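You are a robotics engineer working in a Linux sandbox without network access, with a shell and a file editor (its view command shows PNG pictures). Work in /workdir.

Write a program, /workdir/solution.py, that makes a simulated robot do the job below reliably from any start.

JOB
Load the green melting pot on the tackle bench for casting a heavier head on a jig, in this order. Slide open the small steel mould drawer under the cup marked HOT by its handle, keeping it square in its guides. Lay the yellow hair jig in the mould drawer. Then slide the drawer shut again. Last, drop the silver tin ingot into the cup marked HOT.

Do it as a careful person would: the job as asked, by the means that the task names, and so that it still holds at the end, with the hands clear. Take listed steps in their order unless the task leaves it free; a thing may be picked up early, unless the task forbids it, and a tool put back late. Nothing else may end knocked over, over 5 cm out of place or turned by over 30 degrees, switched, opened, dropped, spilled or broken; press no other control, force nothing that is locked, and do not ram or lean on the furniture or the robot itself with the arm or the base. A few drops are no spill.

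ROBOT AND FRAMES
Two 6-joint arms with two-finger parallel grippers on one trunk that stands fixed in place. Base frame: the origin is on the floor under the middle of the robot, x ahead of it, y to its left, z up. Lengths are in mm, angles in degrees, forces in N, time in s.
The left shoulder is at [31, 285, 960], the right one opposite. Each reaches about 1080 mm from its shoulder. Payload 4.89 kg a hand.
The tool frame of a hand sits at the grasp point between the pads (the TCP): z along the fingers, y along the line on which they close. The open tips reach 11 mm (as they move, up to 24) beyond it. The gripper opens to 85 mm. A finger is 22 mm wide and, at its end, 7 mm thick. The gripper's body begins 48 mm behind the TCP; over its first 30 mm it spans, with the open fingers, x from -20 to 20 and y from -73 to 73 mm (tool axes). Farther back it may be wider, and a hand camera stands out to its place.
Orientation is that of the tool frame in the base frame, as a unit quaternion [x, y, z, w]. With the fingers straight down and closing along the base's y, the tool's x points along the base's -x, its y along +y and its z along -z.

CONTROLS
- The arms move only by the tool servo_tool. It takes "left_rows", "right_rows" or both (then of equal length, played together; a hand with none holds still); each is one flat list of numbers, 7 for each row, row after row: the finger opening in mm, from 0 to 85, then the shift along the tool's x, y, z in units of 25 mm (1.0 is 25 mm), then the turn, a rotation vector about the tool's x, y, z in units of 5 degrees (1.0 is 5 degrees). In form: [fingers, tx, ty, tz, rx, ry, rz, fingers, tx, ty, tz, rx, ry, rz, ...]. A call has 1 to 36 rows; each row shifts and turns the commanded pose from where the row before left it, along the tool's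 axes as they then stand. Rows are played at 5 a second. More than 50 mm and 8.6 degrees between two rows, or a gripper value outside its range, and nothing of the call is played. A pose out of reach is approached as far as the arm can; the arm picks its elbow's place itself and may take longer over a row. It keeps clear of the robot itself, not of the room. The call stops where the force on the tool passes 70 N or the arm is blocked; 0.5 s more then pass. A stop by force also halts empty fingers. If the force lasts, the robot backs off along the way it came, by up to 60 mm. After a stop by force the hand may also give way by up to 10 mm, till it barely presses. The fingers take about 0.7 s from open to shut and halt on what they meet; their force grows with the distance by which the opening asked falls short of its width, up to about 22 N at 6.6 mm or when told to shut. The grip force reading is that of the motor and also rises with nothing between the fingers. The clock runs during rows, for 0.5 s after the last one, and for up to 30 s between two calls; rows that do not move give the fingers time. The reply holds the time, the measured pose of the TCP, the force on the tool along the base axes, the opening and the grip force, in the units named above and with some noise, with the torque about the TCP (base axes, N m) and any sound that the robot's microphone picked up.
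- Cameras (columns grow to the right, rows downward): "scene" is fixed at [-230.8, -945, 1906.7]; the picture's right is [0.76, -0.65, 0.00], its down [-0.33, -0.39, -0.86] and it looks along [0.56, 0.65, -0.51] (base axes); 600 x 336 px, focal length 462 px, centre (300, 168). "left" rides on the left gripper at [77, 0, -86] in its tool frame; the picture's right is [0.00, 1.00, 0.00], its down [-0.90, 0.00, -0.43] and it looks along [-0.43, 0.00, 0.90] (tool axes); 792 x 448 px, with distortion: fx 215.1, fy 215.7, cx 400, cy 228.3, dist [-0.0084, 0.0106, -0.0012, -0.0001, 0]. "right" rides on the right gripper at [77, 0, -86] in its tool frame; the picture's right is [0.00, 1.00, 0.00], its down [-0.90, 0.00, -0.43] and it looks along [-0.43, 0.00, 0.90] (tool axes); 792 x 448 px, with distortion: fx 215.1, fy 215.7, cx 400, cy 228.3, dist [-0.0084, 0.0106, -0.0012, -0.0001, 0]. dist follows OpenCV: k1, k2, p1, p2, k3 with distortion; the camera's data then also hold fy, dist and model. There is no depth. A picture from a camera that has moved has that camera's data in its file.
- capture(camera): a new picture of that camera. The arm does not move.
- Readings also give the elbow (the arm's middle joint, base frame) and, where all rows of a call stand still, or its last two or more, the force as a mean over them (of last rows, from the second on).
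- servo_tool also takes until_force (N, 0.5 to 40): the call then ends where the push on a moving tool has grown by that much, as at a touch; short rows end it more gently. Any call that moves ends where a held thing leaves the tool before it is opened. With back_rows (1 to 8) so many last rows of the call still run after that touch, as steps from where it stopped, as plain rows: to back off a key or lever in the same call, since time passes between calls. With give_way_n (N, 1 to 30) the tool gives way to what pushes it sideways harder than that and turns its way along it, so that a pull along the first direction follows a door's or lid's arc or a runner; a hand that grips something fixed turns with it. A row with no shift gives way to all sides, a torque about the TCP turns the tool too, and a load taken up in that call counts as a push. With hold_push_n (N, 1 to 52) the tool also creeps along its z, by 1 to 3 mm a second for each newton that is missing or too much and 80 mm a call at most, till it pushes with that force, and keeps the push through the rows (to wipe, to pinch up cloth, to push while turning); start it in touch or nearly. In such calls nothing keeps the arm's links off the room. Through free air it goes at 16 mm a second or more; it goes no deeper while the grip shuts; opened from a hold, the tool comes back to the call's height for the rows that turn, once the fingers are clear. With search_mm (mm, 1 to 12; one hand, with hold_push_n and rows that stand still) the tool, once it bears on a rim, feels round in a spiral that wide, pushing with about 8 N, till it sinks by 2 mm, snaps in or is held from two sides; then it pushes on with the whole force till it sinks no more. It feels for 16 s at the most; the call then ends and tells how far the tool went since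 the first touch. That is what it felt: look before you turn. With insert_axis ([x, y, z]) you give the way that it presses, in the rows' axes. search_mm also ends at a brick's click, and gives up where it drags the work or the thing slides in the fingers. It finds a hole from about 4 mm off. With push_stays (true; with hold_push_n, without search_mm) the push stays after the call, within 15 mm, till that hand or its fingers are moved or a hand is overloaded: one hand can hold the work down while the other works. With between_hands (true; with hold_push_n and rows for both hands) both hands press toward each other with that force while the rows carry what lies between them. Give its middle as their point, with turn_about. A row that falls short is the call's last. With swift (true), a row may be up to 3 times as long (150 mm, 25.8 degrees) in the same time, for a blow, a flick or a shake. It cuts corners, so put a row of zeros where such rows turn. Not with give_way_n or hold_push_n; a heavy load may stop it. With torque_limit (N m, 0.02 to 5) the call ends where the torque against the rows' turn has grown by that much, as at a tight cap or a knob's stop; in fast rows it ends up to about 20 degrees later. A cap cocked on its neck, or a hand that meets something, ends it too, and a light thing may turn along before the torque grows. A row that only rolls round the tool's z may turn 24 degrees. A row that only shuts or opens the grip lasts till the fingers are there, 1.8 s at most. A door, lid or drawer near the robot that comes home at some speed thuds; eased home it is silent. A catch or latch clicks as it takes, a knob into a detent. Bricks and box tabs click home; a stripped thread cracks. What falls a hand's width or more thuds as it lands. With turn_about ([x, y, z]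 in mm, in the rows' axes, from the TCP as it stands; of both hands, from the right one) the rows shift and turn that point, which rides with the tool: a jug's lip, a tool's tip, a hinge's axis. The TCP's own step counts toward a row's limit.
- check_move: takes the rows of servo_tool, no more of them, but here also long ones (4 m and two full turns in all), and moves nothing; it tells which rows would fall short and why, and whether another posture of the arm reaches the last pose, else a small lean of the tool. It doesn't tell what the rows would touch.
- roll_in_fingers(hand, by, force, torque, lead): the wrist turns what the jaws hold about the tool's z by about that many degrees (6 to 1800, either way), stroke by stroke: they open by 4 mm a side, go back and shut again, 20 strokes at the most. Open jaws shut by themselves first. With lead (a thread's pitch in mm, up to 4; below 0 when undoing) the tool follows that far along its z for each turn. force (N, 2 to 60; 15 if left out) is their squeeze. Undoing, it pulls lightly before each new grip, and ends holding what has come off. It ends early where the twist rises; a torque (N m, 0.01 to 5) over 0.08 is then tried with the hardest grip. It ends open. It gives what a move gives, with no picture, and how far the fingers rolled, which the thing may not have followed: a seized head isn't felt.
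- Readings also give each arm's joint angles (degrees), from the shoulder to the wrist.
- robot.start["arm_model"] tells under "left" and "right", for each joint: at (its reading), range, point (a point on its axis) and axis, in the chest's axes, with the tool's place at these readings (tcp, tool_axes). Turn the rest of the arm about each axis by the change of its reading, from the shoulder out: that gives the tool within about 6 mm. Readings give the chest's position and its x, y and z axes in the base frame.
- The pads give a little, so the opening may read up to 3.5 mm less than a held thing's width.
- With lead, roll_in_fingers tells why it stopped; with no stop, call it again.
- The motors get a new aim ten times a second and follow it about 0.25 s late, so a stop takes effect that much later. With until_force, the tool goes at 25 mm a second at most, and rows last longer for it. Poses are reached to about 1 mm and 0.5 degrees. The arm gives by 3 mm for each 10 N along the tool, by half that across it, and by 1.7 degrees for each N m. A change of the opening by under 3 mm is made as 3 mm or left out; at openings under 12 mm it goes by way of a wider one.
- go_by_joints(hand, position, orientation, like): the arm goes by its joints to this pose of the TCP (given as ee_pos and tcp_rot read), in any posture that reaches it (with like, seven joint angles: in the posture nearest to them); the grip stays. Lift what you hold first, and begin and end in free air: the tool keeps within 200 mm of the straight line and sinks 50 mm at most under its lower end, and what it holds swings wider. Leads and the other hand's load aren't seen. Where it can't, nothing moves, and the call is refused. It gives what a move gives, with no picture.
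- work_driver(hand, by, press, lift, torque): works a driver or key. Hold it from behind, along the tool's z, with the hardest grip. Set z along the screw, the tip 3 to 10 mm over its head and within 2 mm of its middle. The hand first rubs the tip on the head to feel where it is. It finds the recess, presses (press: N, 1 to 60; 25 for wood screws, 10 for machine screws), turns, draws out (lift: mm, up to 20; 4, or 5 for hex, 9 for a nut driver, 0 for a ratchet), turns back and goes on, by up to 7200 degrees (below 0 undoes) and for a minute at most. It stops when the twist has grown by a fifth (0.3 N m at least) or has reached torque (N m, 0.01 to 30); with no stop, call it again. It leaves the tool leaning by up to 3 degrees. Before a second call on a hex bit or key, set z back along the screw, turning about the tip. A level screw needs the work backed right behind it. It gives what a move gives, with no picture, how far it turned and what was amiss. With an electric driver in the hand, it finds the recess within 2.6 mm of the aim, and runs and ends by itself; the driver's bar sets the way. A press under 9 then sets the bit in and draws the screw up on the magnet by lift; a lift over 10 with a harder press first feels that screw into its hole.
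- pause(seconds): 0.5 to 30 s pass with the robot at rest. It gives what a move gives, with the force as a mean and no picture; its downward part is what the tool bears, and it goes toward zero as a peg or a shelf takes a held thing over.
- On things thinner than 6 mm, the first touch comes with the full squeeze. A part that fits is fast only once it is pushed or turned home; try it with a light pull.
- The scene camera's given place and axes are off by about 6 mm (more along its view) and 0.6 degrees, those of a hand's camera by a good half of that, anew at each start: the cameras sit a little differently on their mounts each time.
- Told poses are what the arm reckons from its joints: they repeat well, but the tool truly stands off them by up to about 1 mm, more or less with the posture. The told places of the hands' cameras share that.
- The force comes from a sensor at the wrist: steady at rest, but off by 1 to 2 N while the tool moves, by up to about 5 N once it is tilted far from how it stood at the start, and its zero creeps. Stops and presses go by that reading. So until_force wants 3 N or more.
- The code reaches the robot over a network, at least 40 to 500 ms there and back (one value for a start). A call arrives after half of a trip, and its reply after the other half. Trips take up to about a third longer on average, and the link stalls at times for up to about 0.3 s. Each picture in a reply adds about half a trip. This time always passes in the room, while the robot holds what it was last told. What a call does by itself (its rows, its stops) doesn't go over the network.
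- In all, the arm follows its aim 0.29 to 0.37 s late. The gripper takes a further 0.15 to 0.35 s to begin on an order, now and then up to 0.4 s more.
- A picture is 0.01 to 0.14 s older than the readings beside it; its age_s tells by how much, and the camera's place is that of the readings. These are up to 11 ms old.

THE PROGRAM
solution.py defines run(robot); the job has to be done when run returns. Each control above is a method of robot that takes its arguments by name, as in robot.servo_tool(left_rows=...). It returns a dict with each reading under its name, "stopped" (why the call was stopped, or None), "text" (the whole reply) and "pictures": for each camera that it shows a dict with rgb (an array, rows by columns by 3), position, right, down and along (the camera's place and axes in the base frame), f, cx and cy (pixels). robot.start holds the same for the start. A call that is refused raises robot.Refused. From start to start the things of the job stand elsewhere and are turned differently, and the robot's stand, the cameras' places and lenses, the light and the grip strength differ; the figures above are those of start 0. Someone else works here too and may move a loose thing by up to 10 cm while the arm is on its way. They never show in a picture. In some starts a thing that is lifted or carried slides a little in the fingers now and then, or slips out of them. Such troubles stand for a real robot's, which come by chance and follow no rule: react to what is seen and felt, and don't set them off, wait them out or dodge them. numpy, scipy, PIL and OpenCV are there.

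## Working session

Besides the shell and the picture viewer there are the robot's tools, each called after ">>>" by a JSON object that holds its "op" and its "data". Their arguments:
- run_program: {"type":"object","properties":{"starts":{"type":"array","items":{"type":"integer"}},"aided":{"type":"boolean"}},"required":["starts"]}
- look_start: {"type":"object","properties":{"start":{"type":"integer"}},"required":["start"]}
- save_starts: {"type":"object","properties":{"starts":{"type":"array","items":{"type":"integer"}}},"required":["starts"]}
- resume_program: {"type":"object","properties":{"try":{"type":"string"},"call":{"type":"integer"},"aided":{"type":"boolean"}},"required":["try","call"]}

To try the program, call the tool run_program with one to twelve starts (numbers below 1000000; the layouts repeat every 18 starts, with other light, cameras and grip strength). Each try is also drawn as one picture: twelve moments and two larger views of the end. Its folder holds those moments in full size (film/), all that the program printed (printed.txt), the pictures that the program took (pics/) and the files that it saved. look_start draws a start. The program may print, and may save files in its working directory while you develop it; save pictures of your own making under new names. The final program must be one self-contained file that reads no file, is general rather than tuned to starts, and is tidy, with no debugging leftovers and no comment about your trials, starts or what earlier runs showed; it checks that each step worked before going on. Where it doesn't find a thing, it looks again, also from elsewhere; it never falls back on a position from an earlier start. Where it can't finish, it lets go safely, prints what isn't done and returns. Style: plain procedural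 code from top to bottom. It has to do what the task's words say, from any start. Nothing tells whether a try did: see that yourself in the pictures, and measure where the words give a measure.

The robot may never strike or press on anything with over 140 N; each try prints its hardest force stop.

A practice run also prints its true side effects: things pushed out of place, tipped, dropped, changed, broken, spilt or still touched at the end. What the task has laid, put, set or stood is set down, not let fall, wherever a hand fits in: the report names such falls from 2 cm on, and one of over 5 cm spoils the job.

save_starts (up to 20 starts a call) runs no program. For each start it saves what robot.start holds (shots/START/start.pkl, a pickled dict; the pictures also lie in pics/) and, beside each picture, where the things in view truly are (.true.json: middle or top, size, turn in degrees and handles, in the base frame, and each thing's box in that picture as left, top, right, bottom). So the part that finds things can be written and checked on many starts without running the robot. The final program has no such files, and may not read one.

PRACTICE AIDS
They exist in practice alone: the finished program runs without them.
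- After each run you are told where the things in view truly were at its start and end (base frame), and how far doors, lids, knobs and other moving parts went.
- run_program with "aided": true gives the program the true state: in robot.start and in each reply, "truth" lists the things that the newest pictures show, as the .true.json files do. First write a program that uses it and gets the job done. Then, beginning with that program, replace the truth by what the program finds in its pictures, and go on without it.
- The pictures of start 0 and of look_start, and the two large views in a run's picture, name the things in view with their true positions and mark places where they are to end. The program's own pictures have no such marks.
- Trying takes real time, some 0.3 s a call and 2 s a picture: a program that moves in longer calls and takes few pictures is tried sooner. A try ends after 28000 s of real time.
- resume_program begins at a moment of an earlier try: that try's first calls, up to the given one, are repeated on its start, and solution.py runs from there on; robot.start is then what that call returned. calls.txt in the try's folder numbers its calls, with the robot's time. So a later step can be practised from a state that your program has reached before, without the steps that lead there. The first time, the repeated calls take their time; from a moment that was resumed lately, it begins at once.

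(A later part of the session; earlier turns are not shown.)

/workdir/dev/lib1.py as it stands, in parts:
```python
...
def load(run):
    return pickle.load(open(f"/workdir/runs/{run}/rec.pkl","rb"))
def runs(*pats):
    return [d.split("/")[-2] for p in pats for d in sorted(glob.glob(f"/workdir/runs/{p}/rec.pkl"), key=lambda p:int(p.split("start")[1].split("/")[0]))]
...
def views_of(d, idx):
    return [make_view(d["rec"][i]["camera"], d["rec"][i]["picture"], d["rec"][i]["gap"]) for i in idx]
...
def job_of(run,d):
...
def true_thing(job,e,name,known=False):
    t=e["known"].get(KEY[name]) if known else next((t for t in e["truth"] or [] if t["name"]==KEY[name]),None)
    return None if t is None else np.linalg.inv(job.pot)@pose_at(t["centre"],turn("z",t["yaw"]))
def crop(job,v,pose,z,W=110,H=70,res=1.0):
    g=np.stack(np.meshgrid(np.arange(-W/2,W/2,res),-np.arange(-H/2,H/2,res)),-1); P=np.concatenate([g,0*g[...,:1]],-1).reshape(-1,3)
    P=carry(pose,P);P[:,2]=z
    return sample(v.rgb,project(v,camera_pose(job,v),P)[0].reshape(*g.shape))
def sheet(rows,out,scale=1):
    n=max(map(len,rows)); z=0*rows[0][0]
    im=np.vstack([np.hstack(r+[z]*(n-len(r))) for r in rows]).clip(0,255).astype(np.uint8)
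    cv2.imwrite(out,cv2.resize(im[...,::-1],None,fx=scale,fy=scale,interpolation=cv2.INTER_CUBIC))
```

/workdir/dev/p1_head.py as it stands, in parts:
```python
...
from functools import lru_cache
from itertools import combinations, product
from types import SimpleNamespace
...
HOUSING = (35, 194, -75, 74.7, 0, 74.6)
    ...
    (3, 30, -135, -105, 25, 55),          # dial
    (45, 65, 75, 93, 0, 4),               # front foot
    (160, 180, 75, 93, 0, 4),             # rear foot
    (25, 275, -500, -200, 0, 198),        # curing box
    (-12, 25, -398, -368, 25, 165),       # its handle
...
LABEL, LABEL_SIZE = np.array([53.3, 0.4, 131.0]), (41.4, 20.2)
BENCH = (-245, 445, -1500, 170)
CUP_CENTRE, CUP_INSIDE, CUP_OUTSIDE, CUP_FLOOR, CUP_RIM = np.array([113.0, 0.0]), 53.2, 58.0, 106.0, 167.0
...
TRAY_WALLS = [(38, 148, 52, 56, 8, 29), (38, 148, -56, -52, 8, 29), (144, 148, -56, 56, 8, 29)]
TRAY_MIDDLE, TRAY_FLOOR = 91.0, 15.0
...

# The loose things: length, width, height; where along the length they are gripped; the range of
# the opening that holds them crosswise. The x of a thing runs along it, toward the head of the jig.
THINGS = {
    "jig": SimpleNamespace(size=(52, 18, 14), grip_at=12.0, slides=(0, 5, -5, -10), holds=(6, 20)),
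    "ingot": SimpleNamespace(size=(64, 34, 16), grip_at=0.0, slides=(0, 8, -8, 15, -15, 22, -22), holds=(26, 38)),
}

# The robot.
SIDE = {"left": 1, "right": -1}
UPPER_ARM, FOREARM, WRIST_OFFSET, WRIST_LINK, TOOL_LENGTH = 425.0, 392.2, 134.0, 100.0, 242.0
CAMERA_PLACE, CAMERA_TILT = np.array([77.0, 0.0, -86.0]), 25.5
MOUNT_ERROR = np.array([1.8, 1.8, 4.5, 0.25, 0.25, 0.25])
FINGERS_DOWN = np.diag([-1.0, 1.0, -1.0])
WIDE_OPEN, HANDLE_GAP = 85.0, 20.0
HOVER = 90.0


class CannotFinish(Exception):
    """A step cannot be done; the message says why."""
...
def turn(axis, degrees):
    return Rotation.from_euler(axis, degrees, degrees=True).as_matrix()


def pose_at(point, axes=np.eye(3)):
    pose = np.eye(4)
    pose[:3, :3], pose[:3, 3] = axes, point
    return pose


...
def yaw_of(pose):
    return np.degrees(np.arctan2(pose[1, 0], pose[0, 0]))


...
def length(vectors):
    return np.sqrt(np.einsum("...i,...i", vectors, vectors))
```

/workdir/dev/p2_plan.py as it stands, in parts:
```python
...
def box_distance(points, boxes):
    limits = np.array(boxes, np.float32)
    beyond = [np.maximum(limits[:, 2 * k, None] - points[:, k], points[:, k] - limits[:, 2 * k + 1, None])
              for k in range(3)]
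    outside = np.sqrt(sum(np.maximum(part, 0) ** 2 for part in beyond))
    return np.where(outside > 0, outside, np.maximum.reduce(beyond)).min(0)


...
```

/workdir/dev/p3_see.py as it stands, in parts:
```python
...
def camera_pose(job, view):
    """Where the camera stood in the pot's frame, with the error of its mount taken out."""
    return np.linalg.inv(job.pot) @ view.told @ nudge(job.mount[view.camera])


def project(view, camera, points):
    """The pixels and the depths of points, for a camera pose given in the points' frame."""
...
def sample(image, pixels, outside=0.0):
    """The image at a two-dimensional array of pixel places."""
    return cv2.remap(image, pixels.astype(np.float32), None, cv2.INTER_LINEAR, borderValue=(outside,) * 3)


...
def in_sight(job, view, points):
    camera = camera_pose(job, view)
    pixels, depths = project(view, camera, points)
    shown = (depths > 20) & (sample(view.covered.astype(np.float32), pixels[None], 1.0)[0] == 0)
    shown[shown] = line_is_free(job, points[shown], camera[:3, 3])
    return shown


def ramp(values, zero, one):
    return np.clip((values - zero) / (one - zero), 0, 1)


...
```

```bash
cd /workdir/dev; cat > p5_spot.py <<'E'
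# ---------------------------------------------------------------------------------------------
# Finding the loose things, by the step in colour all round their outline
# ---------------------------------------------------------------------------------------------

def grounds(job, name):
    """Where a thing may lie: name, area, height, and the weights of log colour that make it stand out."""
    yellower, bluer, brighter = (-5.2, 8.0, -2.8), (-4.0, 0.0, 4.0), (0.5, 1.0, 0.5)
    front = TRAY_WALLS[0][0] - job.travel
    if name == "jig":
        return [("drawer", (front, HOUSING[0], -52, 52), TRAY_FLOOR, yellower), ("bench", BENCH, 0.0, yellower)]
    return [("cup", (CUP_CENTRE[0] - 35, CUP_CENTRE[0] + 35, -35, 35), CUP_FLOOR, brighter),
            ("bench", BENCH, 0.0, bluer)]


def probes(half_outline, inside, outside):
    """Points that far inside an outline and their partners that far outside it."""
    corners = np.array(half_outline + [(x, -y) for x, y in half_outline[-2::-1]], float)
    run = np.append(0, np.cumsum(length(np.diff(corners, axis=0))))
    shares = (np.arange(28) + 0.5) / 28
    before, points, after = (np.column_stack([np.interp((shares + k) % 1 * run[-1], run, c) for c in corners.T])
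                             for k in (-0.015, 0, 0.015))
    outward = (after - before)[:, ::-1] * (1, -1) / length(after - before)[:, None]
    return np.array([points - inside * outward, points + outside * outward])


def laid_out(pairs, place):
    return pairs @ turn("z", place[2])[:2, :2].T + place[:2]


def tone_map(job, view, area, height, weights):
    """A picture's tones on a level plane, a pixel for each mm from the area's corner on; NaN where unseen."""
    x, y = np.meshgrid(np.arange(area[0], area[1]), np.arange(area[2], area[3]))
    pixels, depths = project(view, camera_pose(job, view), np.dstack([x, y, np.full(x.shape, height)]))
    tones = np.log(view.rgb + 6) @ np.array(weights, np.float32)
    tones[view.covered > 0] = np.nan
    pixels[(depths < 30) | (depths > 520)] = -10
    return cv2.GaussianBlur(sample(tones, pixels, np.nan), (5, 5), 1.3)


def likely_places(tones, pairs, border):
    """The (x, y, yaw) in a tone map at which an outline fits best, the best first."""
    def seen_at(offset):
        x, y = border + np.round(offset).astype(int)
        return tones[y:y + len(tones) - 2 * border:3, x:x + tones.shape[1] - 2 * border:3]

    yaws = np.arange(0, 360, 10)
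    scores = np.array([np.mean([np.fmin(np.fmax(seen_at(inner) - seen_at(outer), 0), 1)
                                for inner, outer in zip(*laid_out(pairs, (0, 0, yaw)))], 0) for yaw in yaws])
    best = cv2.GaussianBlur(scores.max(0), (3, 3), 0.7)
    rows, columns = np.nonzero((best == cv2.dilate(best, np.ones((7, 7)))) & (best > 0.3))
    places = np.column_stack([border + 3 * columns, border + 3 * rows, yaws[scores[:, rows, columns].argmax(0)]])
    return places[np.argsort(-best[rows, columns])].astype(float)


def match_outline(job, view, half_outline, area, height, weights):
    """The best (score, x, y, yaw) of an outline in an area: the score is the share of it that shows a step."""
    border, wide, narrow = 45, probes(half_outline, 3.5, 7), probes(half_outline, 2, 2.5)
    corner = np.array([area[0], area[2]]) - border
    tones = tone_map(job, view, np.add(area, (-border, border, -border, border)), height, weights)

    def steps(pairs, place):
        inner, outer = sample(tones, laid_out(pairs, place), np.nan)
        return np.nan_to_num(inner - outer)

    def shown(pairs, place):
        points = np.insert(laid_out(pairs, place).reshape(-1, 2) + corner, 2, height, 1)
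        return in_sight(job, view, points).reshape(2, -1).all(0)

    best = (0.0, 0, 0, 0)
    places = (place for place in likely_places(tones, wide, border)[:40] if shown(wide, place).mean() > 0.5)
    for rough in islice(places, 4):
        used = shown(wide, rough)
        fits = [minimize(lambda place: -np.tanh(steps(narrow, place)[used] / 2).sum(), start, method="Nelder-Mead",
                         options={"initial_simplex": start + np.vstack([np.zeros(3), np.diag([2.5, 2.5, 6])]),
                                  "xatol": 0.2, "fatol": 0.01}) for start in (rough, rough + (0, 0, 180))]
        place = min(fits, key=lambda fit: fit.fun).x
        used = shown(wide, place)
        score = np.clip(steps(wide, place)[used], 0, 1).sum() / max(used.sum(), 0.75 * len(used))
        best = max(best, (score, *(place[:2] + corner), place[2]))
    return best
E
sed -i 's/from itertools import combinations, product/from itertools import combinations, islice, product/' p1_head.py
cat > off10.py <<'E'
exec(open('lib1.py').read())
BENCH=(-245,400,-600,170)
ING=[(27,0),(26.5,8),(24,12.5),(12,14.3),(0,14.5)]; ING+=[(-x,y) for x,y in ING[-2::-1]]
OUT={"jig":([(26.5,0),(24.5,5),(19,7),(14,5.5),(10,3),(-23.5,6.3),(-23.5,0)],7),"ingot":(ING,16)}
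res=[]
R=runs("007_*","008_*","009_*")[int(sys.argv[1])::2]
for r in R:
    d=load(r); job=job_of(r,d)
    for i,e in enumerate(d["rec"]):
        if e["load"] or i<2 or e["gap"]<19 or (e["where"][:2]==["KEEPVIEW","try_pick"] and e["gap"] in (34.0,34.1)): continue
        job.travel=e["travel"]; v=views_of(d,[i])[0]
        for name in THINGS:
            T=true_thing(job,e,name,True)
            for g,area,z,w in grounds(job,name):
                if area[1]-area[0]<20: continue
                t=time.time(); m=match_outline(job,v,OUT[name][0],area,z+OUT[name][1],w)
                here=abs(T[2,3]-z-8)<5
                P=np.insert(laid_out(probes(OUT[name][0],3.5,7),(*T[:2,3],yaw_of(T))).reshape(-1,2),2,z+OUT[name][1],1)
                vis=in_sight(job,v,P).reshape(2,-1).all(0).mean()*here
                err=np.linalg.inv(T)@pose_at((m[1],m[2],T[2,3]),turn("z",m[3]))
                res.append(dict(run=r,i=i,name=name,g=g,score=m[0],at=m[1:],vis=vis,here=here,err=(*err[:2,3],yaw_of(err)),dist=length(camera_pose(job,v)[:3,3]-T[:3,3]),where=e["where"],t=time.time()-t))
pickle.dump(res,open(f"/tmp/res{sys.argv[1]}.pkl","wb"))
E
cat > rep10.py <<'E'
import pickle,numpy as np
np.set_printoptions(suppress=True, precision=2, linewidth=200)
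R=sum((pickle.load(open(f"/tmp/res{k}.pkl","rb")) for k in (0,1)),[])
print("time",np.mean([r["t"] for r in R if r["g"]=="bench"]))
for key in sorted({(r["name"],r["g"]) for r in R}):
    S=[r for r in R if (r["name"],r["g"])==key]; ok=lambda r:r["here"] and np.hypot(*r["err"][:2])<12
    good=[r for r in S if r["vis"]>0.7]; print(key,len(S),len(good))
    print("  true scores",np.percentile([r["score"]*ok(r) for r in good],[0,2,5,10,25,50]))
    for r in sorted(good,key=lambda r:r["score"]*ok(r))[:5]: print("     low",r["run"],r["i"],round(r["score"],2),ok(r),"vis",round(r["vis"],2),"dist",round(r["dist"]),r["where"][:2])
    for r in sorted([r for r in S if not ok(r)],key=lambda r:-r["score"])[:5]: print("     false",r["run"],r["i"],round(r["score"],2),np.round(r["at"]),"err",np.round(r["err"]),r["where"][:2])
    for lab,G in [("near",[r for r in good if r["dist"]<230]),("far",[r for r in good if r["dist"]>=230])]:
        E=np.array([r["err"] for r in G if ok(r) and r["score"]>0.7])
        if len(E): flip=abs(E[:,2])>90; E[:,2]=(E[:,2]+90)%180-90; print("  ",lab,len(E),"flipped",flip.sum(),"mean",E.mean(0),"sd",E.std(0),"max",abs(E).max(0))
E
export OMP_NUM_THREADS=1 OPENBLAS_NUM_THREADS=1; (python3 off10.py 0 & python3 off10.py 1; wait); python3 rep10.py
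```

```text
time 0.321215286506678
('ingot', 'bench') 303 145
  true scores [0.   0.   0.82 0.87 0.96 1.  ]
     low 008_start1 16 0.86 False vis 1.0 dist 185 ['KEEPVIEW', 'try_pick']
     low 009_start16 5 0.88 False vis 1.0 dist 223 ['try_pick', 'move_aside']
     low 009_start16 6 0.86 False vis 1.0 dist 173 ['KEEPVIEW', 'try_pick']
     low 008_start2 13 0.77 False vis 1.0 dist 402 ['try_pick', 'lay_jig']
     low 008_start10 32 0.92 False vis 1.0 dist 161 ['KEEPVIEW', 'try_pick']
     false 008_start10 32 0.92 [33. 74. 72.] err [  17. -187.  -21.] ['KEEPVIEW', 'try_pick']
     false 007_start9 21 0.9 [-140.  168.  177.] err [ 272. -185.   41.] ['look_at', 'lay_jig']
     false 009_start16 5 0.88 [-30.  62. 371.] err [ 20.  -1. 179.] ['try_pick', 'move_aside']
     false 009_start13 6 0.87 [-28.  84. 128.] err [38.  1.  1.] ['KEEPVIEW', 'try_pick']
     false 008_start1 16 0.86 [ 64. 114. 155.] err [25. -2. -4.] ['KEEPVIEW', 'try_pick']
   near 68 flipped 32 mean [-0.34 -0.18 -0.1 ] sd [2.1  0.9  1.38] max [11.74  2.74  7.51]
   far 70 flipped 36 mean [-0.42  0.16 -0.28] sd [1.15 1.41 1.01] max [5.5  3.98 5.52]
('ingot', 'cup') 303 17
  true scores [0.86 0.89 0.94 0.96 1.   1.  ]
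     low 008_start10 37 0.86 True vis 1.0 dist 211 ['KEEPVIEW', 'drop_ingot']
     low 009_start17 26 0.96 True vis 0.89 dist 223 ['KEEPVIEW', 'drop_ingot']
     low 008_start0 27 0.97 True vis 0.82 dist 222 ['KEEPVIEW', 'drop_ingot']
     low 007_start9 29 1.0 True vis 1.0 dist 204 ['KEEPVIEW', 'drop_ingot']
     low 007_start9 30 1.0 True vis 1.0 dist 265 ['look_at', 'drop_ingot']
     false 008_start2 3 0.44 [125. -11. 241.] err [-304. -114.  111.] ['look_at', 'use_hand']
     false 008_start1 3 0.42 [122.  -9. 230.] err [-73.  92.  71.] ['look_at', 'use_hand']
     false 009_start7 3 0.4 [122. -11. 229.] err [-346. -122.   94.] ['look_at', 'use_hand']
     false 008_start8 3 0.4 [128. -15. 222.] err [  79.  236. -108.] ['look_at', 'use_hand']
     false 009_start13 3 0.39 [124. -11. 228.] err [-129.  -64.  101.] ['look_at', 'use_hand']
   near 16 flipped 8 mean [ 0.26  0.16 -0.03] sd [1.6  1.05 1.42] max [4.74 2.52 5.26]
   far 1 flipped 0 mean [-1.19  1.63  0.47] sd [0. 0. 0.] max [1.19 1.63 0.47]
('jig', 'bench') 303 139
  true scores [0.   0.76 0.88 0.93 1.   1.  ]
     low 009_start13 6 0.88 False vis 1.0 dist 314 ['KEEPVIEW', 'try_pick']
     low 008_start5 13 0.69 True vis 0.89 dist 157 ['KEEPVIEW', 'try_pick']
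     low 009_start12 10 0.71 True vis 0.89 dist 241 ['try_pick', 'lay_jig']
     low 008_start0 12 0.77 True vis 0.82 dist 227 ['KEEPVIEW', 'slide_drawer']
     low 008_start8 8 0.79 True vis 1.0 dist 165 ['KEEPVIEW', 'try_pick']
     false 008_start1 12 1.0 [-23.  -3. 330.] err [ 7. -1. -1.] ['KEEPVIEW', 'lay_jig']
     false 008_start5 17 1.0 [-24.  -2. 151.] err [-4.  0. -0.] ['KEEPVIEW', 'lay_jig']
     false 009_start7 12 1.0 [-12.   4. 210.] err [-7. -2.  0.] ['KEEPVIEW', 'lay_jig']
     false 009_start12 17 1.0 [-11.   5. 209.] err [-7. -1. -1.] ['KEEPVIEW', 'lay_jig']
     false 008_start0 18 1.0 [-21.  -7. 329.] err [ 9. -1. -1.] ['KEEPVIEW', 'lay_jig']
   near 82 flipped 2 mean [ 0.58 -1.51 -0.38] sd [1.27 1.1  0.99] max [4.16 3.63 3.16]
   far 55 flipped 3 mean [ 0.49 -1.34 -0.58] sd [1.36 1.1  2.22] max [ 6.61  3.52 12.77]
('jig', 'drawer') 111 25
  true scores [0.71 0.72 0.73 0.76 0.83 0.9 ]
     low 009_start12 18 0.71 True vis 0.79 dist 251 ['KEEPVIEW', 'slide_drawer']
     low 009_start11 13 0.72 True vis 0.79 dist 255 ['KEEPVIEW', 'slide_drawer']
     low 009_start16 22 0.76 True vis 1.0 dist 191 ['KEEPVIEW', 'lay_jig']
     low 008_start8 13 0.77 True vis 0.79 dist 246 ['KEEPVIEW', 'slide_drawer']
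     low 009_start7 13 0.78 True vis 0.79 dist 246 ['KEEPVIEW', 'slide_drawer']
     false 008_start3 13 0.55 [-27. -20.  36.] err [ 12. -16.  66.] ['KEEPVIEW', 'slide_drawer']
     false 008_start8 7 0.38 [ -0.  13. 449.] err [-210.   -8. -111.] ['try_pick', 'lay_jig']
     false 009_start15 12 0.37 [ 17. -51. 290.] err [214.  18. -83.] ['try_pick', 'lay_jig']
     false 008_start1 7 0.28 [-16.  40. 265.] err [ 95. 172. -72.] ['try_pick', 'lay_jig']
     false 009_start7 8 0.23 [-47. -51. 244.] err [ -51. -173.   67.] ['KEEPVIEW', 'try_pick']
   near 19 flipped 2 mean [ 1.16 -1.52 -0.58] sd [1.27 1.07 0.94] max [3.63 3.4  3.01]
   far 6 flipped 1 mean [ 1.7  -1.59  1.96] sd [3.03 0.89 1.63] max [4.05 3.19 3.93]
```

```bash
cd /workdir/dev; cat > show10.py <<'E'
exec(open('lib1.py').read())
R=sum((pickle.load(open(f"/tmp/res{k}.pkl","rb")) for k in (0,1)),[])
ok=lambda r:r["here"] and np.hypot(*r["err"][:2])<6
name=sys.argv[1]; thr=float(sys.argv[2])
bad=sorted([r for r in R if r["name"]==name and r["g"]=="bench" and ((not ok(r) and r["score"]>thr and not (name=="jig" and np.hypot(*r["err"][:2])<12)))],key=lambda r:-r["score"])[:24]
ims=[]
for r in bad:
    d=load(r["run"]); job=job_of(r["run"],d); v=views_of(d,[r["i"]])[0]
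    im=crop(job,v,pose_at((*r["at"][:2],0),turn("z",r["at"][2])),16 if name=="ingot" else 7,150,110,0.6).copy()
    cv2.rectangle(im,(125-45,92-24),(125+45,92+24),(0,255,255),1); cv2.putText(im,f'{r["run"][2:]} {r["i"]} {r["score"]:.2f}',(2,12),0,0.45,(0,255,255),1); ims.append(im)
sheet([ims[k:k+6] for k in range(0,len(ims),6)],"/tmp/a.png")
E
python3 show10.py ingot 0.62
```

```text
(no output)
```

View /tmp/a.png

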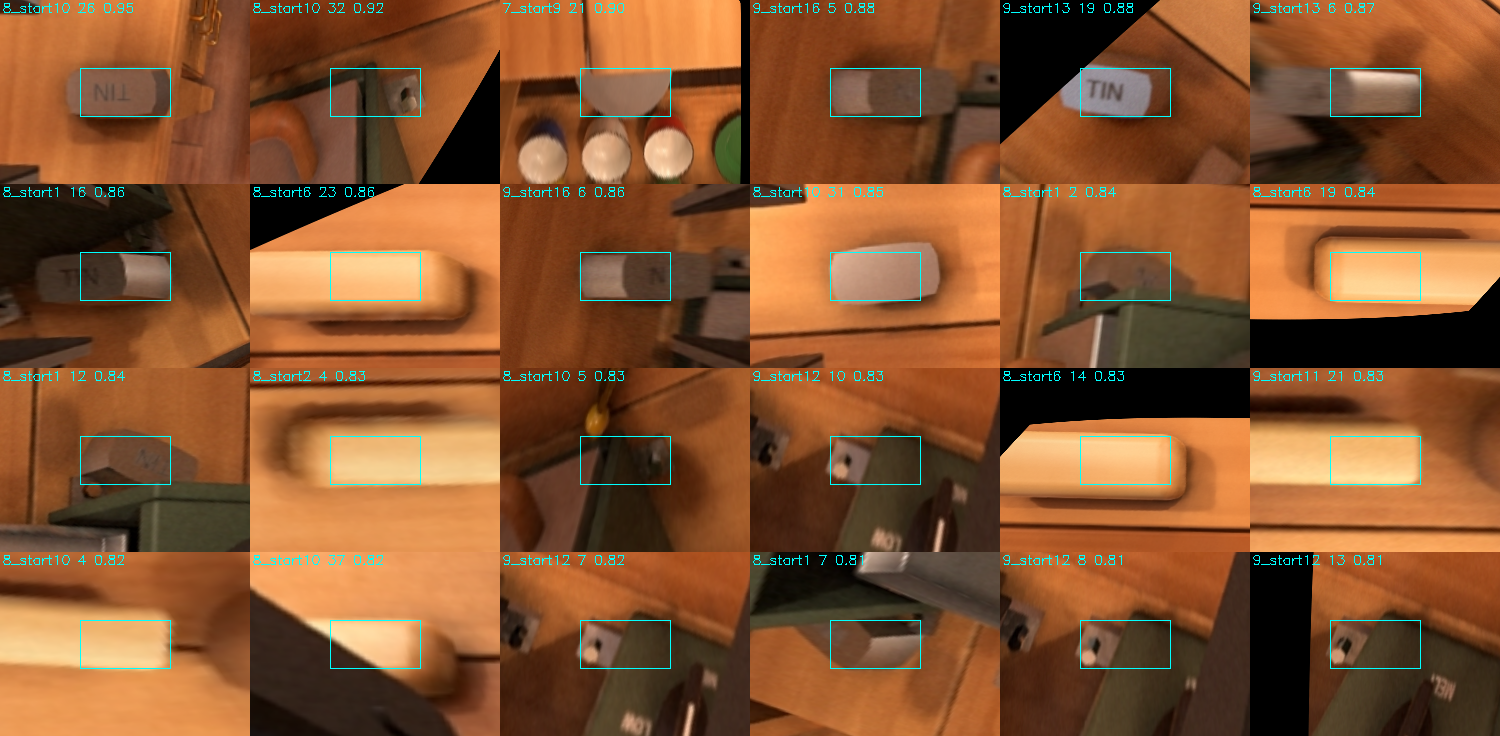

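```bash
cd /workdir/dev; python3 - <<'E'
s=open('p1_head.py').read()
a=s.index("# The loose things: length"); b=s.index("# The robot.")
s=s[:a]+'''# The loose things: length, width, height; where along the length they are gripped; the range of
# the opening that holds them crosswise. The x of a thing runs along it, toward the head of the jig.
THINGS = {
    "jig": SimpleNamespace(size=(52, 18, 14), grip_at=12.0, slides=(0, 5, -5, -10), holds=(10, 21)),
    "ingot": SimpleNamespace(size=(64, 34, 16), grip_at=0.0, slides=(0, 8, -8, 15, -15, 22, -22), holds=(12, 38)),
}

# How they look from above: half of the outline, its height, and how deep the sides reach under it.
# The tapered ingot may lie face up, face down or on edge.
JIG_OUTLINE = np.array([(26, 0), (24, 5), (18.5, 7), (13.5, 5.5), (9.5, 3), (-24, 6.3), (-24, 0)])
INGOT_OUTLINE = np.array([(27, 0), (26.5, 8), (24, 12.5), (10, 14.5), (-10, 14.5), (-24, 12.5), (-26.5, 8), (-27, 0)])
LOOKS = {"jig": [(JIG_OUTLINE, 7, 0)],
         "ingot": [(INGOT_OUTLINE, 16, 16), (INGOT_OUTLINE * 1.18, 16, 16), (INGOT_OUTLINE * (1.05, 0.55), 32, 32)]}

# Weights of the logarithms of red, green and blue; a step of 1 sets a thing off from its ground.
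YELLOWER, BLUER, BRIGHTER = (-5.2, 8.0, -2.8), (2.4, -8.4, 6.0), (0.4, 0.8, 0.4)

'''+s[b:]
s=s.replace("BENCH = (-245, 445, -1500, 170)","BENCH = (-245, 400, -640, 170)")
s=s.replace('''    (45, 65, 75, 93, 0, 4),               # front foot
    (160, 180, 75, 93, 0, 4),             # rear foot
''','''    (45, 65, -182, 93, 0, 4),             # front feet
    (160, 180, -182, 93, 0, 4),           # rear feet
''')
open('p1_head.py','w').write(s)
E
cat > p5_spot.py <<'E'
# ---------------------------------------------------------------------------------------------
# Finding the loose things, by the step in colour all round their outline
# ---------------------------------------------------------------------------------------------

def grounds(job, name):
    """Where a thing may lie: the area, its height, and the colour weights that set the thing off."""
    if name == "ingot":
        return [((CUP_CENTRE[0] - 40, CUP_CENTRE[0] + 40, -40, 40), CUP_FLOOR, BRIGHTER), (BENCH, 0.0, BLUER)]
    tray = [((TRAY_WALLS[0][0] - job.travel, HOUSING[0], -52, 52), TRAY_FLOOR, YELLOWER)]
    return tray * (job.travel > 40) + [(BENCH, 0.0, YELLOWER)]


def rim_of(half_outline):
    """Evenly spaced points round an outline, and the outward normal at each."""
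    corners = np.vstack([half_outline, half_outline[-2::-1] * (1, -1)])
    run = np.append(0, np.cumsum(length(np.diff(corners, axis=0))))
    shares = (np.arange(28) + 0.5) / 28
    before, points, after = (np.column_stack([np.interp((shares + k) % 1 * run[-1], run, c) for c in corners.T])
                             for k in (-0.015, 0, 0.015))
    return points, (after - before)[:, ::-1] * (1, -1) / length(after - before)[:, None]


def probes(rim, places, inside, outside, skirt=(0, 0)):
    """For each (x, y, yaw) place, points inside the rim and their partners outside it.

    The skirt is the shift at which the foot of the thing's sides is seen; partners lie beyond that.
    """
    places = np.atleast_2d(places)
    angles = np.radians(places[:, 2])
    turns = np.stack([np.cos(angles), np.sin(angles), -np.sin(angles), np.cos(angles)], 1).reshape(-1, 2, 2)
    points, normals = rim[0] @ turns + places[:, None, :2], rim[1] @ turns
    beyond = outside + np.maximum(normals @ skirt, 0)
    return np.array([points - inside * normals, points + beyond[..., None] * normals])


def tone_map(job, view, area, height, weights):
    """A picture's tones on a level plane, a pixel for each mm from the area's corner on; NaN where unseen."""
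    camera = camera_pose(job, view)
    x, y = np.meshgrid(np.arange(area[0], area[1]), np.arange(area[2], area[3]))
    points = np.dstack([x, y, np.full(x.shape, height)])
    pixels, depths = project(view, camera, points)
    pixels[(depths < 30) | (length(points - camera[:3, 3]) > min(2.2 * (camera[2, 3] - height), 560))] = -10
    tones = np.log(view.rgb + 6) @ np.array(weights, np.float32)
    tones[view.covered > 0] = np.nan
    return cv2.GaussianBlur(sample(tones, pixels, np.nan), (5, 5), 1.3)


def likely_places(tones, rim, border):
    """The (x, y, yaw) in a tone map at which an outline roughly fits, the best first."""
    def seen_at(offset):
        x, y = border + np.round(offset).astype(int)
        return tones[y:y + len(tones) - 2 * border:3, x:x + tones.shape[1] - 2 * border:3]

    yaws = np.arange(0, 180, 10)
    scores = np.array([np.mean([np.fmin(np.fmax(seen_at(inner) - seen_at(outer), 0), 1)
                                for inner, outer in zip(*probes(rim, (0, 0, yaw), 3.5, 7)[:, 0])], 0) for yaw in yaws])
    best = cv2.GaussianBlur(scores.max(0), (3, 3), 0.7)
    rows, columns = np.nonzero((best == cv2.dilate(best, np.ones((7, 7)))) & (best > 0.3))
    places = np.column_stack([border + 3 * columns, border + 3 * rows, yaws[scores[:, rows, columns].argmax(0)]])
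    return places[np.argsort(-best[rows, columns])][:30]


def places_round(place, along, across, yaws):
    steps = np.array(list(product(along, across, yaws)), float)
    return place + steps @ turn("z", place[2]).T


def match_look(job, view, look, ground):
    """The best score of a look on a ground, and its (x, y, yaw). It is 1 for a clear step on all four sides."""
    (outline, height, depth), (area, floor, weights) = look, ground
    rim, border, eye = rim_of(outline), 50, camera_pose(job, view)[:3, 3]
    corner = np.array([area[0] - border, area[2] - border, 0])
    tones = tone_map(job, view, np.add(area, (-border, border, -border, border)), floor + height, weights)
    sides = np.argmax(rim[1] @ [(1, 0, -1, 0), (0, 1, 0, -1)], 1)

    def behind(points):
        """The points on the ground that are seen behind these points of the tone map."""
        points = np.insert(points + corner[:2], 2, floor + height, -1)
        return points + (points - eye) * height / (eye[2] - floor - height)

    def steps(places, inside, outside):
        skirt = (eye - corner - places[0])[:2] * depth / (eye[2] - floor)
        pairs = probes(rim, places, inside, outside, skirt)
        tone = sample(tones, pairs.reshape(-1, len(sides), 2), np.nan).reshape(pairs.shape[:3])
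        return np.nan_to_num(tone[0] - tone[1]), pairs

    def shown(place):
        points = behind(steps(place[None], 3.5, 6)[1].reshape(-1, 2))
        return in_sight(job, view, points).reshape(2, -1).all(0)

    best = (0.0, (0, 0, 0))
    places = (place for place in likely_places(tones, rim, border)
              if box_distance(behind(place[None, :2]), [(*area, -999, 999)])[0] < 12 and shown(place).mean() > 0.4)
    for place in islice(places, 4):
        for gaps, *ranges in [((3.5, 6), range(-36, 37, 3), (-3, 0, 3), range(-10, 11, 5)),
                              ((2, 2.5), range(-6, 7), range(-4, 5), [*range(-6, 7, 2), *range(174, 187, 2)])]:
            tried = places_round(place, *ranges)
            place = tried[np.argmax(np.tanh(np.maximum(steps(tried, *gaps)[0], 0) / 1.5).sum(1))]
        used, clear = shown(place), np.clip(steps(place[None], 3.5, 6)[0][0], 0, 1)
        by_side = [(clear[used & (sides == k)].sum() + 0.6 * np.sum(~used & (sides == k))) / np.sum(sides == k)
                   for k in range(4)]
        score = (np.mean(by_side) + min(by_side)) / 2 * ramp(used.mean(), 0.2, 0.55)
        best = max(best, (score, tuple(place + corner)))
    return best
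E
cat > off10.py <<'E'
exec(open('lib1.py').read())
res=[]
R=runs(*(sys.argv[2:] or ["007_*","008_*","009_*"]))[int(sys.argv[1])::2]
for r in R:
    d=load(r); job=job_of(r,d)
    for i,e in enumerate(d["rec"]):
        if e["load"] or i<2 or e["gap"]<19 or (e["where"][:2]==["KEEPVIEW","try_pick"] and e["gap"] in (34.0,34.1)): continue
        job.travel=float(e["travel"]); v=views_of(d,[i])[0]
        for name in THINGS:
            T=true_thing(job,e,name,True)
            for G in grounds(job,name):
              for k,look in enumerate(LOOKS[name]):
                z=G[1]; g={0:"bench",15:"tray",106:"cup"}[z]+str(k)
                if camera_pose(job,v)[2,3]<z+look[1]+30: continue
                t=time.time(); sc,m=match_look(job,v,look,G)
                here=abs(T[2,3]-z-8)<5
                P=np.insert(probes(rim_of(look[0]),(*T[:2,3],yaw_of(T)),3.5,7).reshape(-1,2),2,z+look[1],1)
                vis=in_sight(job,v,P).reshape(2,-1).all(0).mean()*here; eye=camera_pose(job,v)[:3,3]
                if length(eye-T[:3,3])>2.0*(eye[2]-T[2,3]): vis=0
                err=np.linalg.inv(T)@pose_at((m[0],m[1],T[2,3]),turn("z",m[2]))
                res.append(dict(run=r,i=i,name=name,g=g,score=sc,at=m,vis=vis,here=here,err=(*err[:2,3],yaw_of(err)),dist=length(eye-T[:3,3]),where=e["where"],t=time.time()-t))
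pickle.dump(res,open(f"/tmp/res{sys.argv[1]}.pkl","wb"))
E
sed -i 's/r\["g"\]=="bench"/r["g"].startswith("bench")/' rep10.py show10.py
sed -i 's/\[:5\]: print("     low"/[:4*(key[1][-1]=="0")]: print("     low"/; s/for r in S if not ok(r)\],key=lambda r:-r\["score"\])\[:5\]/for r in S if np.hypot(*r["err"][:2])>14],key=lambda r:-r["score"])[:3]/' rep10.py
sed -i 's/(r\["at"\]\[:2\],0)/(r["at"][:2],0)/' show10.py
export OMP_NUM_THREADS=1 OPENBLAS_NUM_THREADS=1; time (python3 off10.py 0 & python3 off10.py 1; wait); python3 rep10.py
```

```text
time 0.25897358115500996
('ingot', 'bench0') 303 139
  true scores [0.   0.5  0.64 0.72 0.89 1.  ]
     low 009_start16 6 0.39 False vis 1.0 dist 173 ['KEEPVIEW', 'try_pick']
     low 009_start11 8 0.35 False vis 0.86 dist 284 ['KEEPVIEW', 'try_pick']
     low 008_start10 30 0.39 True vis 1.0 dist 299 ['look_at', 'locate']
     low 009_start14 2 0.53 True vis 1.0 dist 304 ['look_at', 'use_hand']
     false 007_start9 15 0.64 [ -83. -143.  153.] err [15. -0. 17.] ['KEEPVIEW', 'slide_drawer']
     false 009_start17 13 0.63 [-120.  183.  114.] err [256.  26.  44.] ['KEEPVIEW', 'try_pick']
     false 008_start1 7 0.61 [ 64. 103. 186.] err [21.  8. 27.] ['try_pick', 'lay_jig']
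   near 65 flipped 30 mean [-0.46 -0.16 -0.34] sd [1.47 0.95 1.45] max [6.34 2.03 4.91]
   far 62 flipped 37 mean [-0.39 -0.12 -0.29] sd [1.46 1.59 1.84] max [ 8.38  4.49 10.04]
('ingot', 'bench1') 303 139
  true scores [0.   0.   0.   0.   0.51 0.7 ]
     false 009_start17 17 0.71 [-131.  180.  128.] err [250.  35.  58.] ['KEEPVIEW', 'lay_jig']
     false 008_start8 6 0.67 [-280.  -43.  174.] err [-260.    9. -156.] ['KEEPVIEW', 'slide_drawer']
     false 009_start17 13 0.66 [-123.  178.  124.] err [250.  28.  54.] ['KEEPVIEW', 'try_pick']
   near 39 flipped 20 mean [ 1.11 -0.28  1.17] sd [3.74 1.18 2.6 ] max [6.11 3.38 8.01]
   far 31 flipped 21 mean [0.89 0.17 5.3 ] sd [ 3.56  2.97 12.81] max [ 6.6   8.44 51.03]
('ingot', 'bench2') 302 135
  true scores [0.   0.   0.   0.   0.   0.57]
     false 007_start9 20 1.0 [ -79. -140.  133.] err [14. -6. -3.] ['KEEPVIEW', 'lay_jig']
     false 008_start6 5 1.0 [-142.   87.   46.] err [  12.   11. -176.] ['try_pick', 'move_aside']
     false 008_start6 13 1.0 [-142.   84.   46.] err [  15.   14. -176.] ['try_pick', 'lay_jig']
   near 16 flipped 10 mean [ 1.07 -0.6  -0.26] sd [7.51 2.87 8.57] max [11.7   6.41 15.96]
   far 36 flipped 19 mean [1.57 0.22 0.38] sd [5.69 4.23 4.22] max [11.52 10.07 13.12]
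('ingot', 'cup0') 243 17
  true scores [0.72 0.72 0.73 0.74 0.79 1.  ]
     low 009_start17 26 0.72 True vis 0.89 dist 223 ['KEEPVIEW', 'drop_ingot']
     low 008_start0 27 0.73 True vis 0.82 dist 222 ['KEEPVIEW', 'drop_ingot']
     low 007_start9 30 0.75 True vis 1.0 dist 265 ['look_at', 'drop_ingot']
     low 008_start6 32 0.75 True vis 1.0 dist 214 ['KEEPVIEW', 'drop_ingot']
     false 008_start8 3 0.42 [128. -13. 226.] err [  78.  238. -104.] ['look_at', 'use_hand']
     false 008_start10 3 0.41 [127. -12.  51.] err [ 333. -173.   43.] ['look_at', 'use_hand']
     false 008_start4 3 0.4 [128. -12.  54.] err [ 337. -114.   61.] ['look_at', 'use_hand']
   near 16 flipped 7 mean [-0.44 -0.05  1.19] sd [2.09 1.22 2.72] max [ 5.42  2.89 10.89]
   far 1 flipped 0 mean [-3.25  1.74  2.01] sd [0. 0. 0.] max [3.25 1.74 2.01]
('ingot', 'cup1') 243 17
  true scores [0.32 0.33 0.36 0.45 0.54 0.63]
     false 008_start8 3 0.39 [123. -20.  52.] err [ 77. 230.  82.] ['look_at', 'use_hand']
     false 008_start10 3 0.38 [121. -20.  51.] err [ 326. -180.   43.] ['look_at', 'use_hand']
     false 009_start13 3 0.37 [122. -20. 234.] err [-136.  -57.  107.] ['look_at', 'use_hand']
   near 4 flipped 3 mean [-1.46  0.08 -0.07] sd [3.   0.95 0.65] max [4.09 1.67 0.91]
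   far 1 flipped 0 mean [6.17 2.22 2.01] sd [0. 0. 0.] max [6.17 2.22 2.01]
('ingot', 'cup2') 233 17
  true scores [0.   0.   0.   0.   0.46 0.52]
     false 008_start0 27 0.7 [106. -10.  47.] err [  15.   -0. -178.] ['KEEPVIEW', 'drop_ingot']
     false 009_start14 3 0.42 [111. -14. 203.] err [ 189.  162. -144.] ['look_at', 'use_hand']
     false 008_start2 3 0.39 [116. -15. 232.] err [-302. -105.  102.] ['look_at', 'use_hand']
   near 2 flipped 0 mean [1.86 0.1  2.96] sd [9.39 0.48 9.93] max [11.24  0.58 12.89]
('jig', 'bench0') 303 136
  true scores [0.   0.45 0.71 0.74 1.   1.  ]
     low 007_start9 15 0.57 False vis 0.89 dist 172 ['KEEPVIEW', 'slide_drawer']
     low 009_start7 3 0.55 False vis 0.82 dist 373 ['look_at', 'use_hand']
     low 009_start12 10 0.43 True vis 0.89 dist 241 ['try_pick', 'lay_jig']
     low 008_start0 12 0.46 True vis 0.82 dist 227 ['KEEPVIEW', 'slide_drawer']
     false 009_start17 17 1.0 [-1.  7. 29.] err [17. -1. -1.] ['KEEPVIEW', 'lay_jig']
     false 007_start9 21 0.87 [-14.   3. 329.] err [12. 10. -1.] ['look_at', 'lay_jig']
     false 009_start17 18 0.74 [  8.  10. 210.] err [  27.   -3. -180.] ['KEEPVIEW', 'slide_drawer']
   near 79 flipped 0 mean [ 1.06 -1.49 -0.59] sd [1.4  1.15 1.1 ] max [6.93 3.98 2.91]
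   far 50 flipped 1 mean [ 0.92 -1.28 -0.77] sd [0.89 1.1  1.29] max [2.57 3.41 3.12]
('jig', 'tray0') 111 25
  true scores [0.   0.22 0.46 0.53 0.66 0.7 ]
     low 008_start4 13 0.31 False vis 0.71 dist 246 ['KEEPVIEW', 'slide_drawer']
     low 009_start12 18 0.46 True vis 0.79 dist 251 ['KEEPVIEW', 'slide_drawer']
     low 009_start14 18 0.46 True vis 1.0 dist 186 ['KEEPVIEW', 'lay_jig']
     low 009_start13 18 0.63 True vis 1.0 dist 189 ['KEEPVIEW', 'lay_jig']
     false 008_start3 13 0.65 [-25. -21.  39.] err [ 14. -16.  69.] ['KEEPVIEW', 'slide_drawer']
     false 008_start4 13 0.31 [ -2.   4. 184.] err [-17.  -3.   4.] ['KEEPVIEW', 'slide_drawer']
     false 009_start7 6 0.3 [-22. -36.  90.] err [ -75. -189.  -87.] ['KEEPVIEW', 'slide_drawer']
   near 11 flipped 0 mean [ 1.61 -1.25 -0.85] sd [1.43 0.97 0.82] max [3.34 2.95 2.26]
   far 1 flipped 1 mean [ 6.39 -0.67  0.3 ] sd [0. 0. 0.] max [6.39 0.67 0.3 ]
real	2m49.449s
user	5m15.622s
sys	0m15.397s
```

```bash
cd /workdir/dev; cat > show10.py <<'E'
exec(open('lib1.py').read())
R=sum((pickle.load(open(f"/tmp/res{k}.pkl","rb")) for k in (0,1)),[])
ok=lambda r:r["here"] and np.hypot(*r["err"][:2])<8
thr=float(sys.argv[1]); ims=[]
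for name,g,n in [("ingot","bench0",12),("jig","bench0",6),("jig","tray0",6)]:
  bad=sorted([r for r in R if r["name"]==name and r["g"]==g and r["vis"]>0.8 and r["score"]*ok(r)<thr],key=lambda r:r["score"]*ok(r))[:n]
  for r in bad:
    d=load(r["run"]); job=job_of(r["run"],d); v=views_of(d,[r["i"]])[0]; T=true_thing(job,d["rec"][r["i"]],name,True)
    im=crop(job,v,T,T[2,3]+(8 if name=="ingot" else 0),125,80,0.5).copy()
    e=r["err"]; P=probes(rim_of(LOOKS[name][0][0]),e,0,0)[0,0]
    for x,y in P: cv2.circle(im,(int(125+2*x),int(80-2*y)),1,(0,255,255),-1)
    cv2.putText(im,f'{r["run"][2:]} {r["i"]} {r["score"]:.2f}',(2,12),0,0.45,(0,255,255),1); ims.append(im)
sheet([ims[k:k+6] for k in range(0,len(ims),6)],"/tmp/a.png")
E
python3 show10.py 0.74
```

```text
(no output)
```

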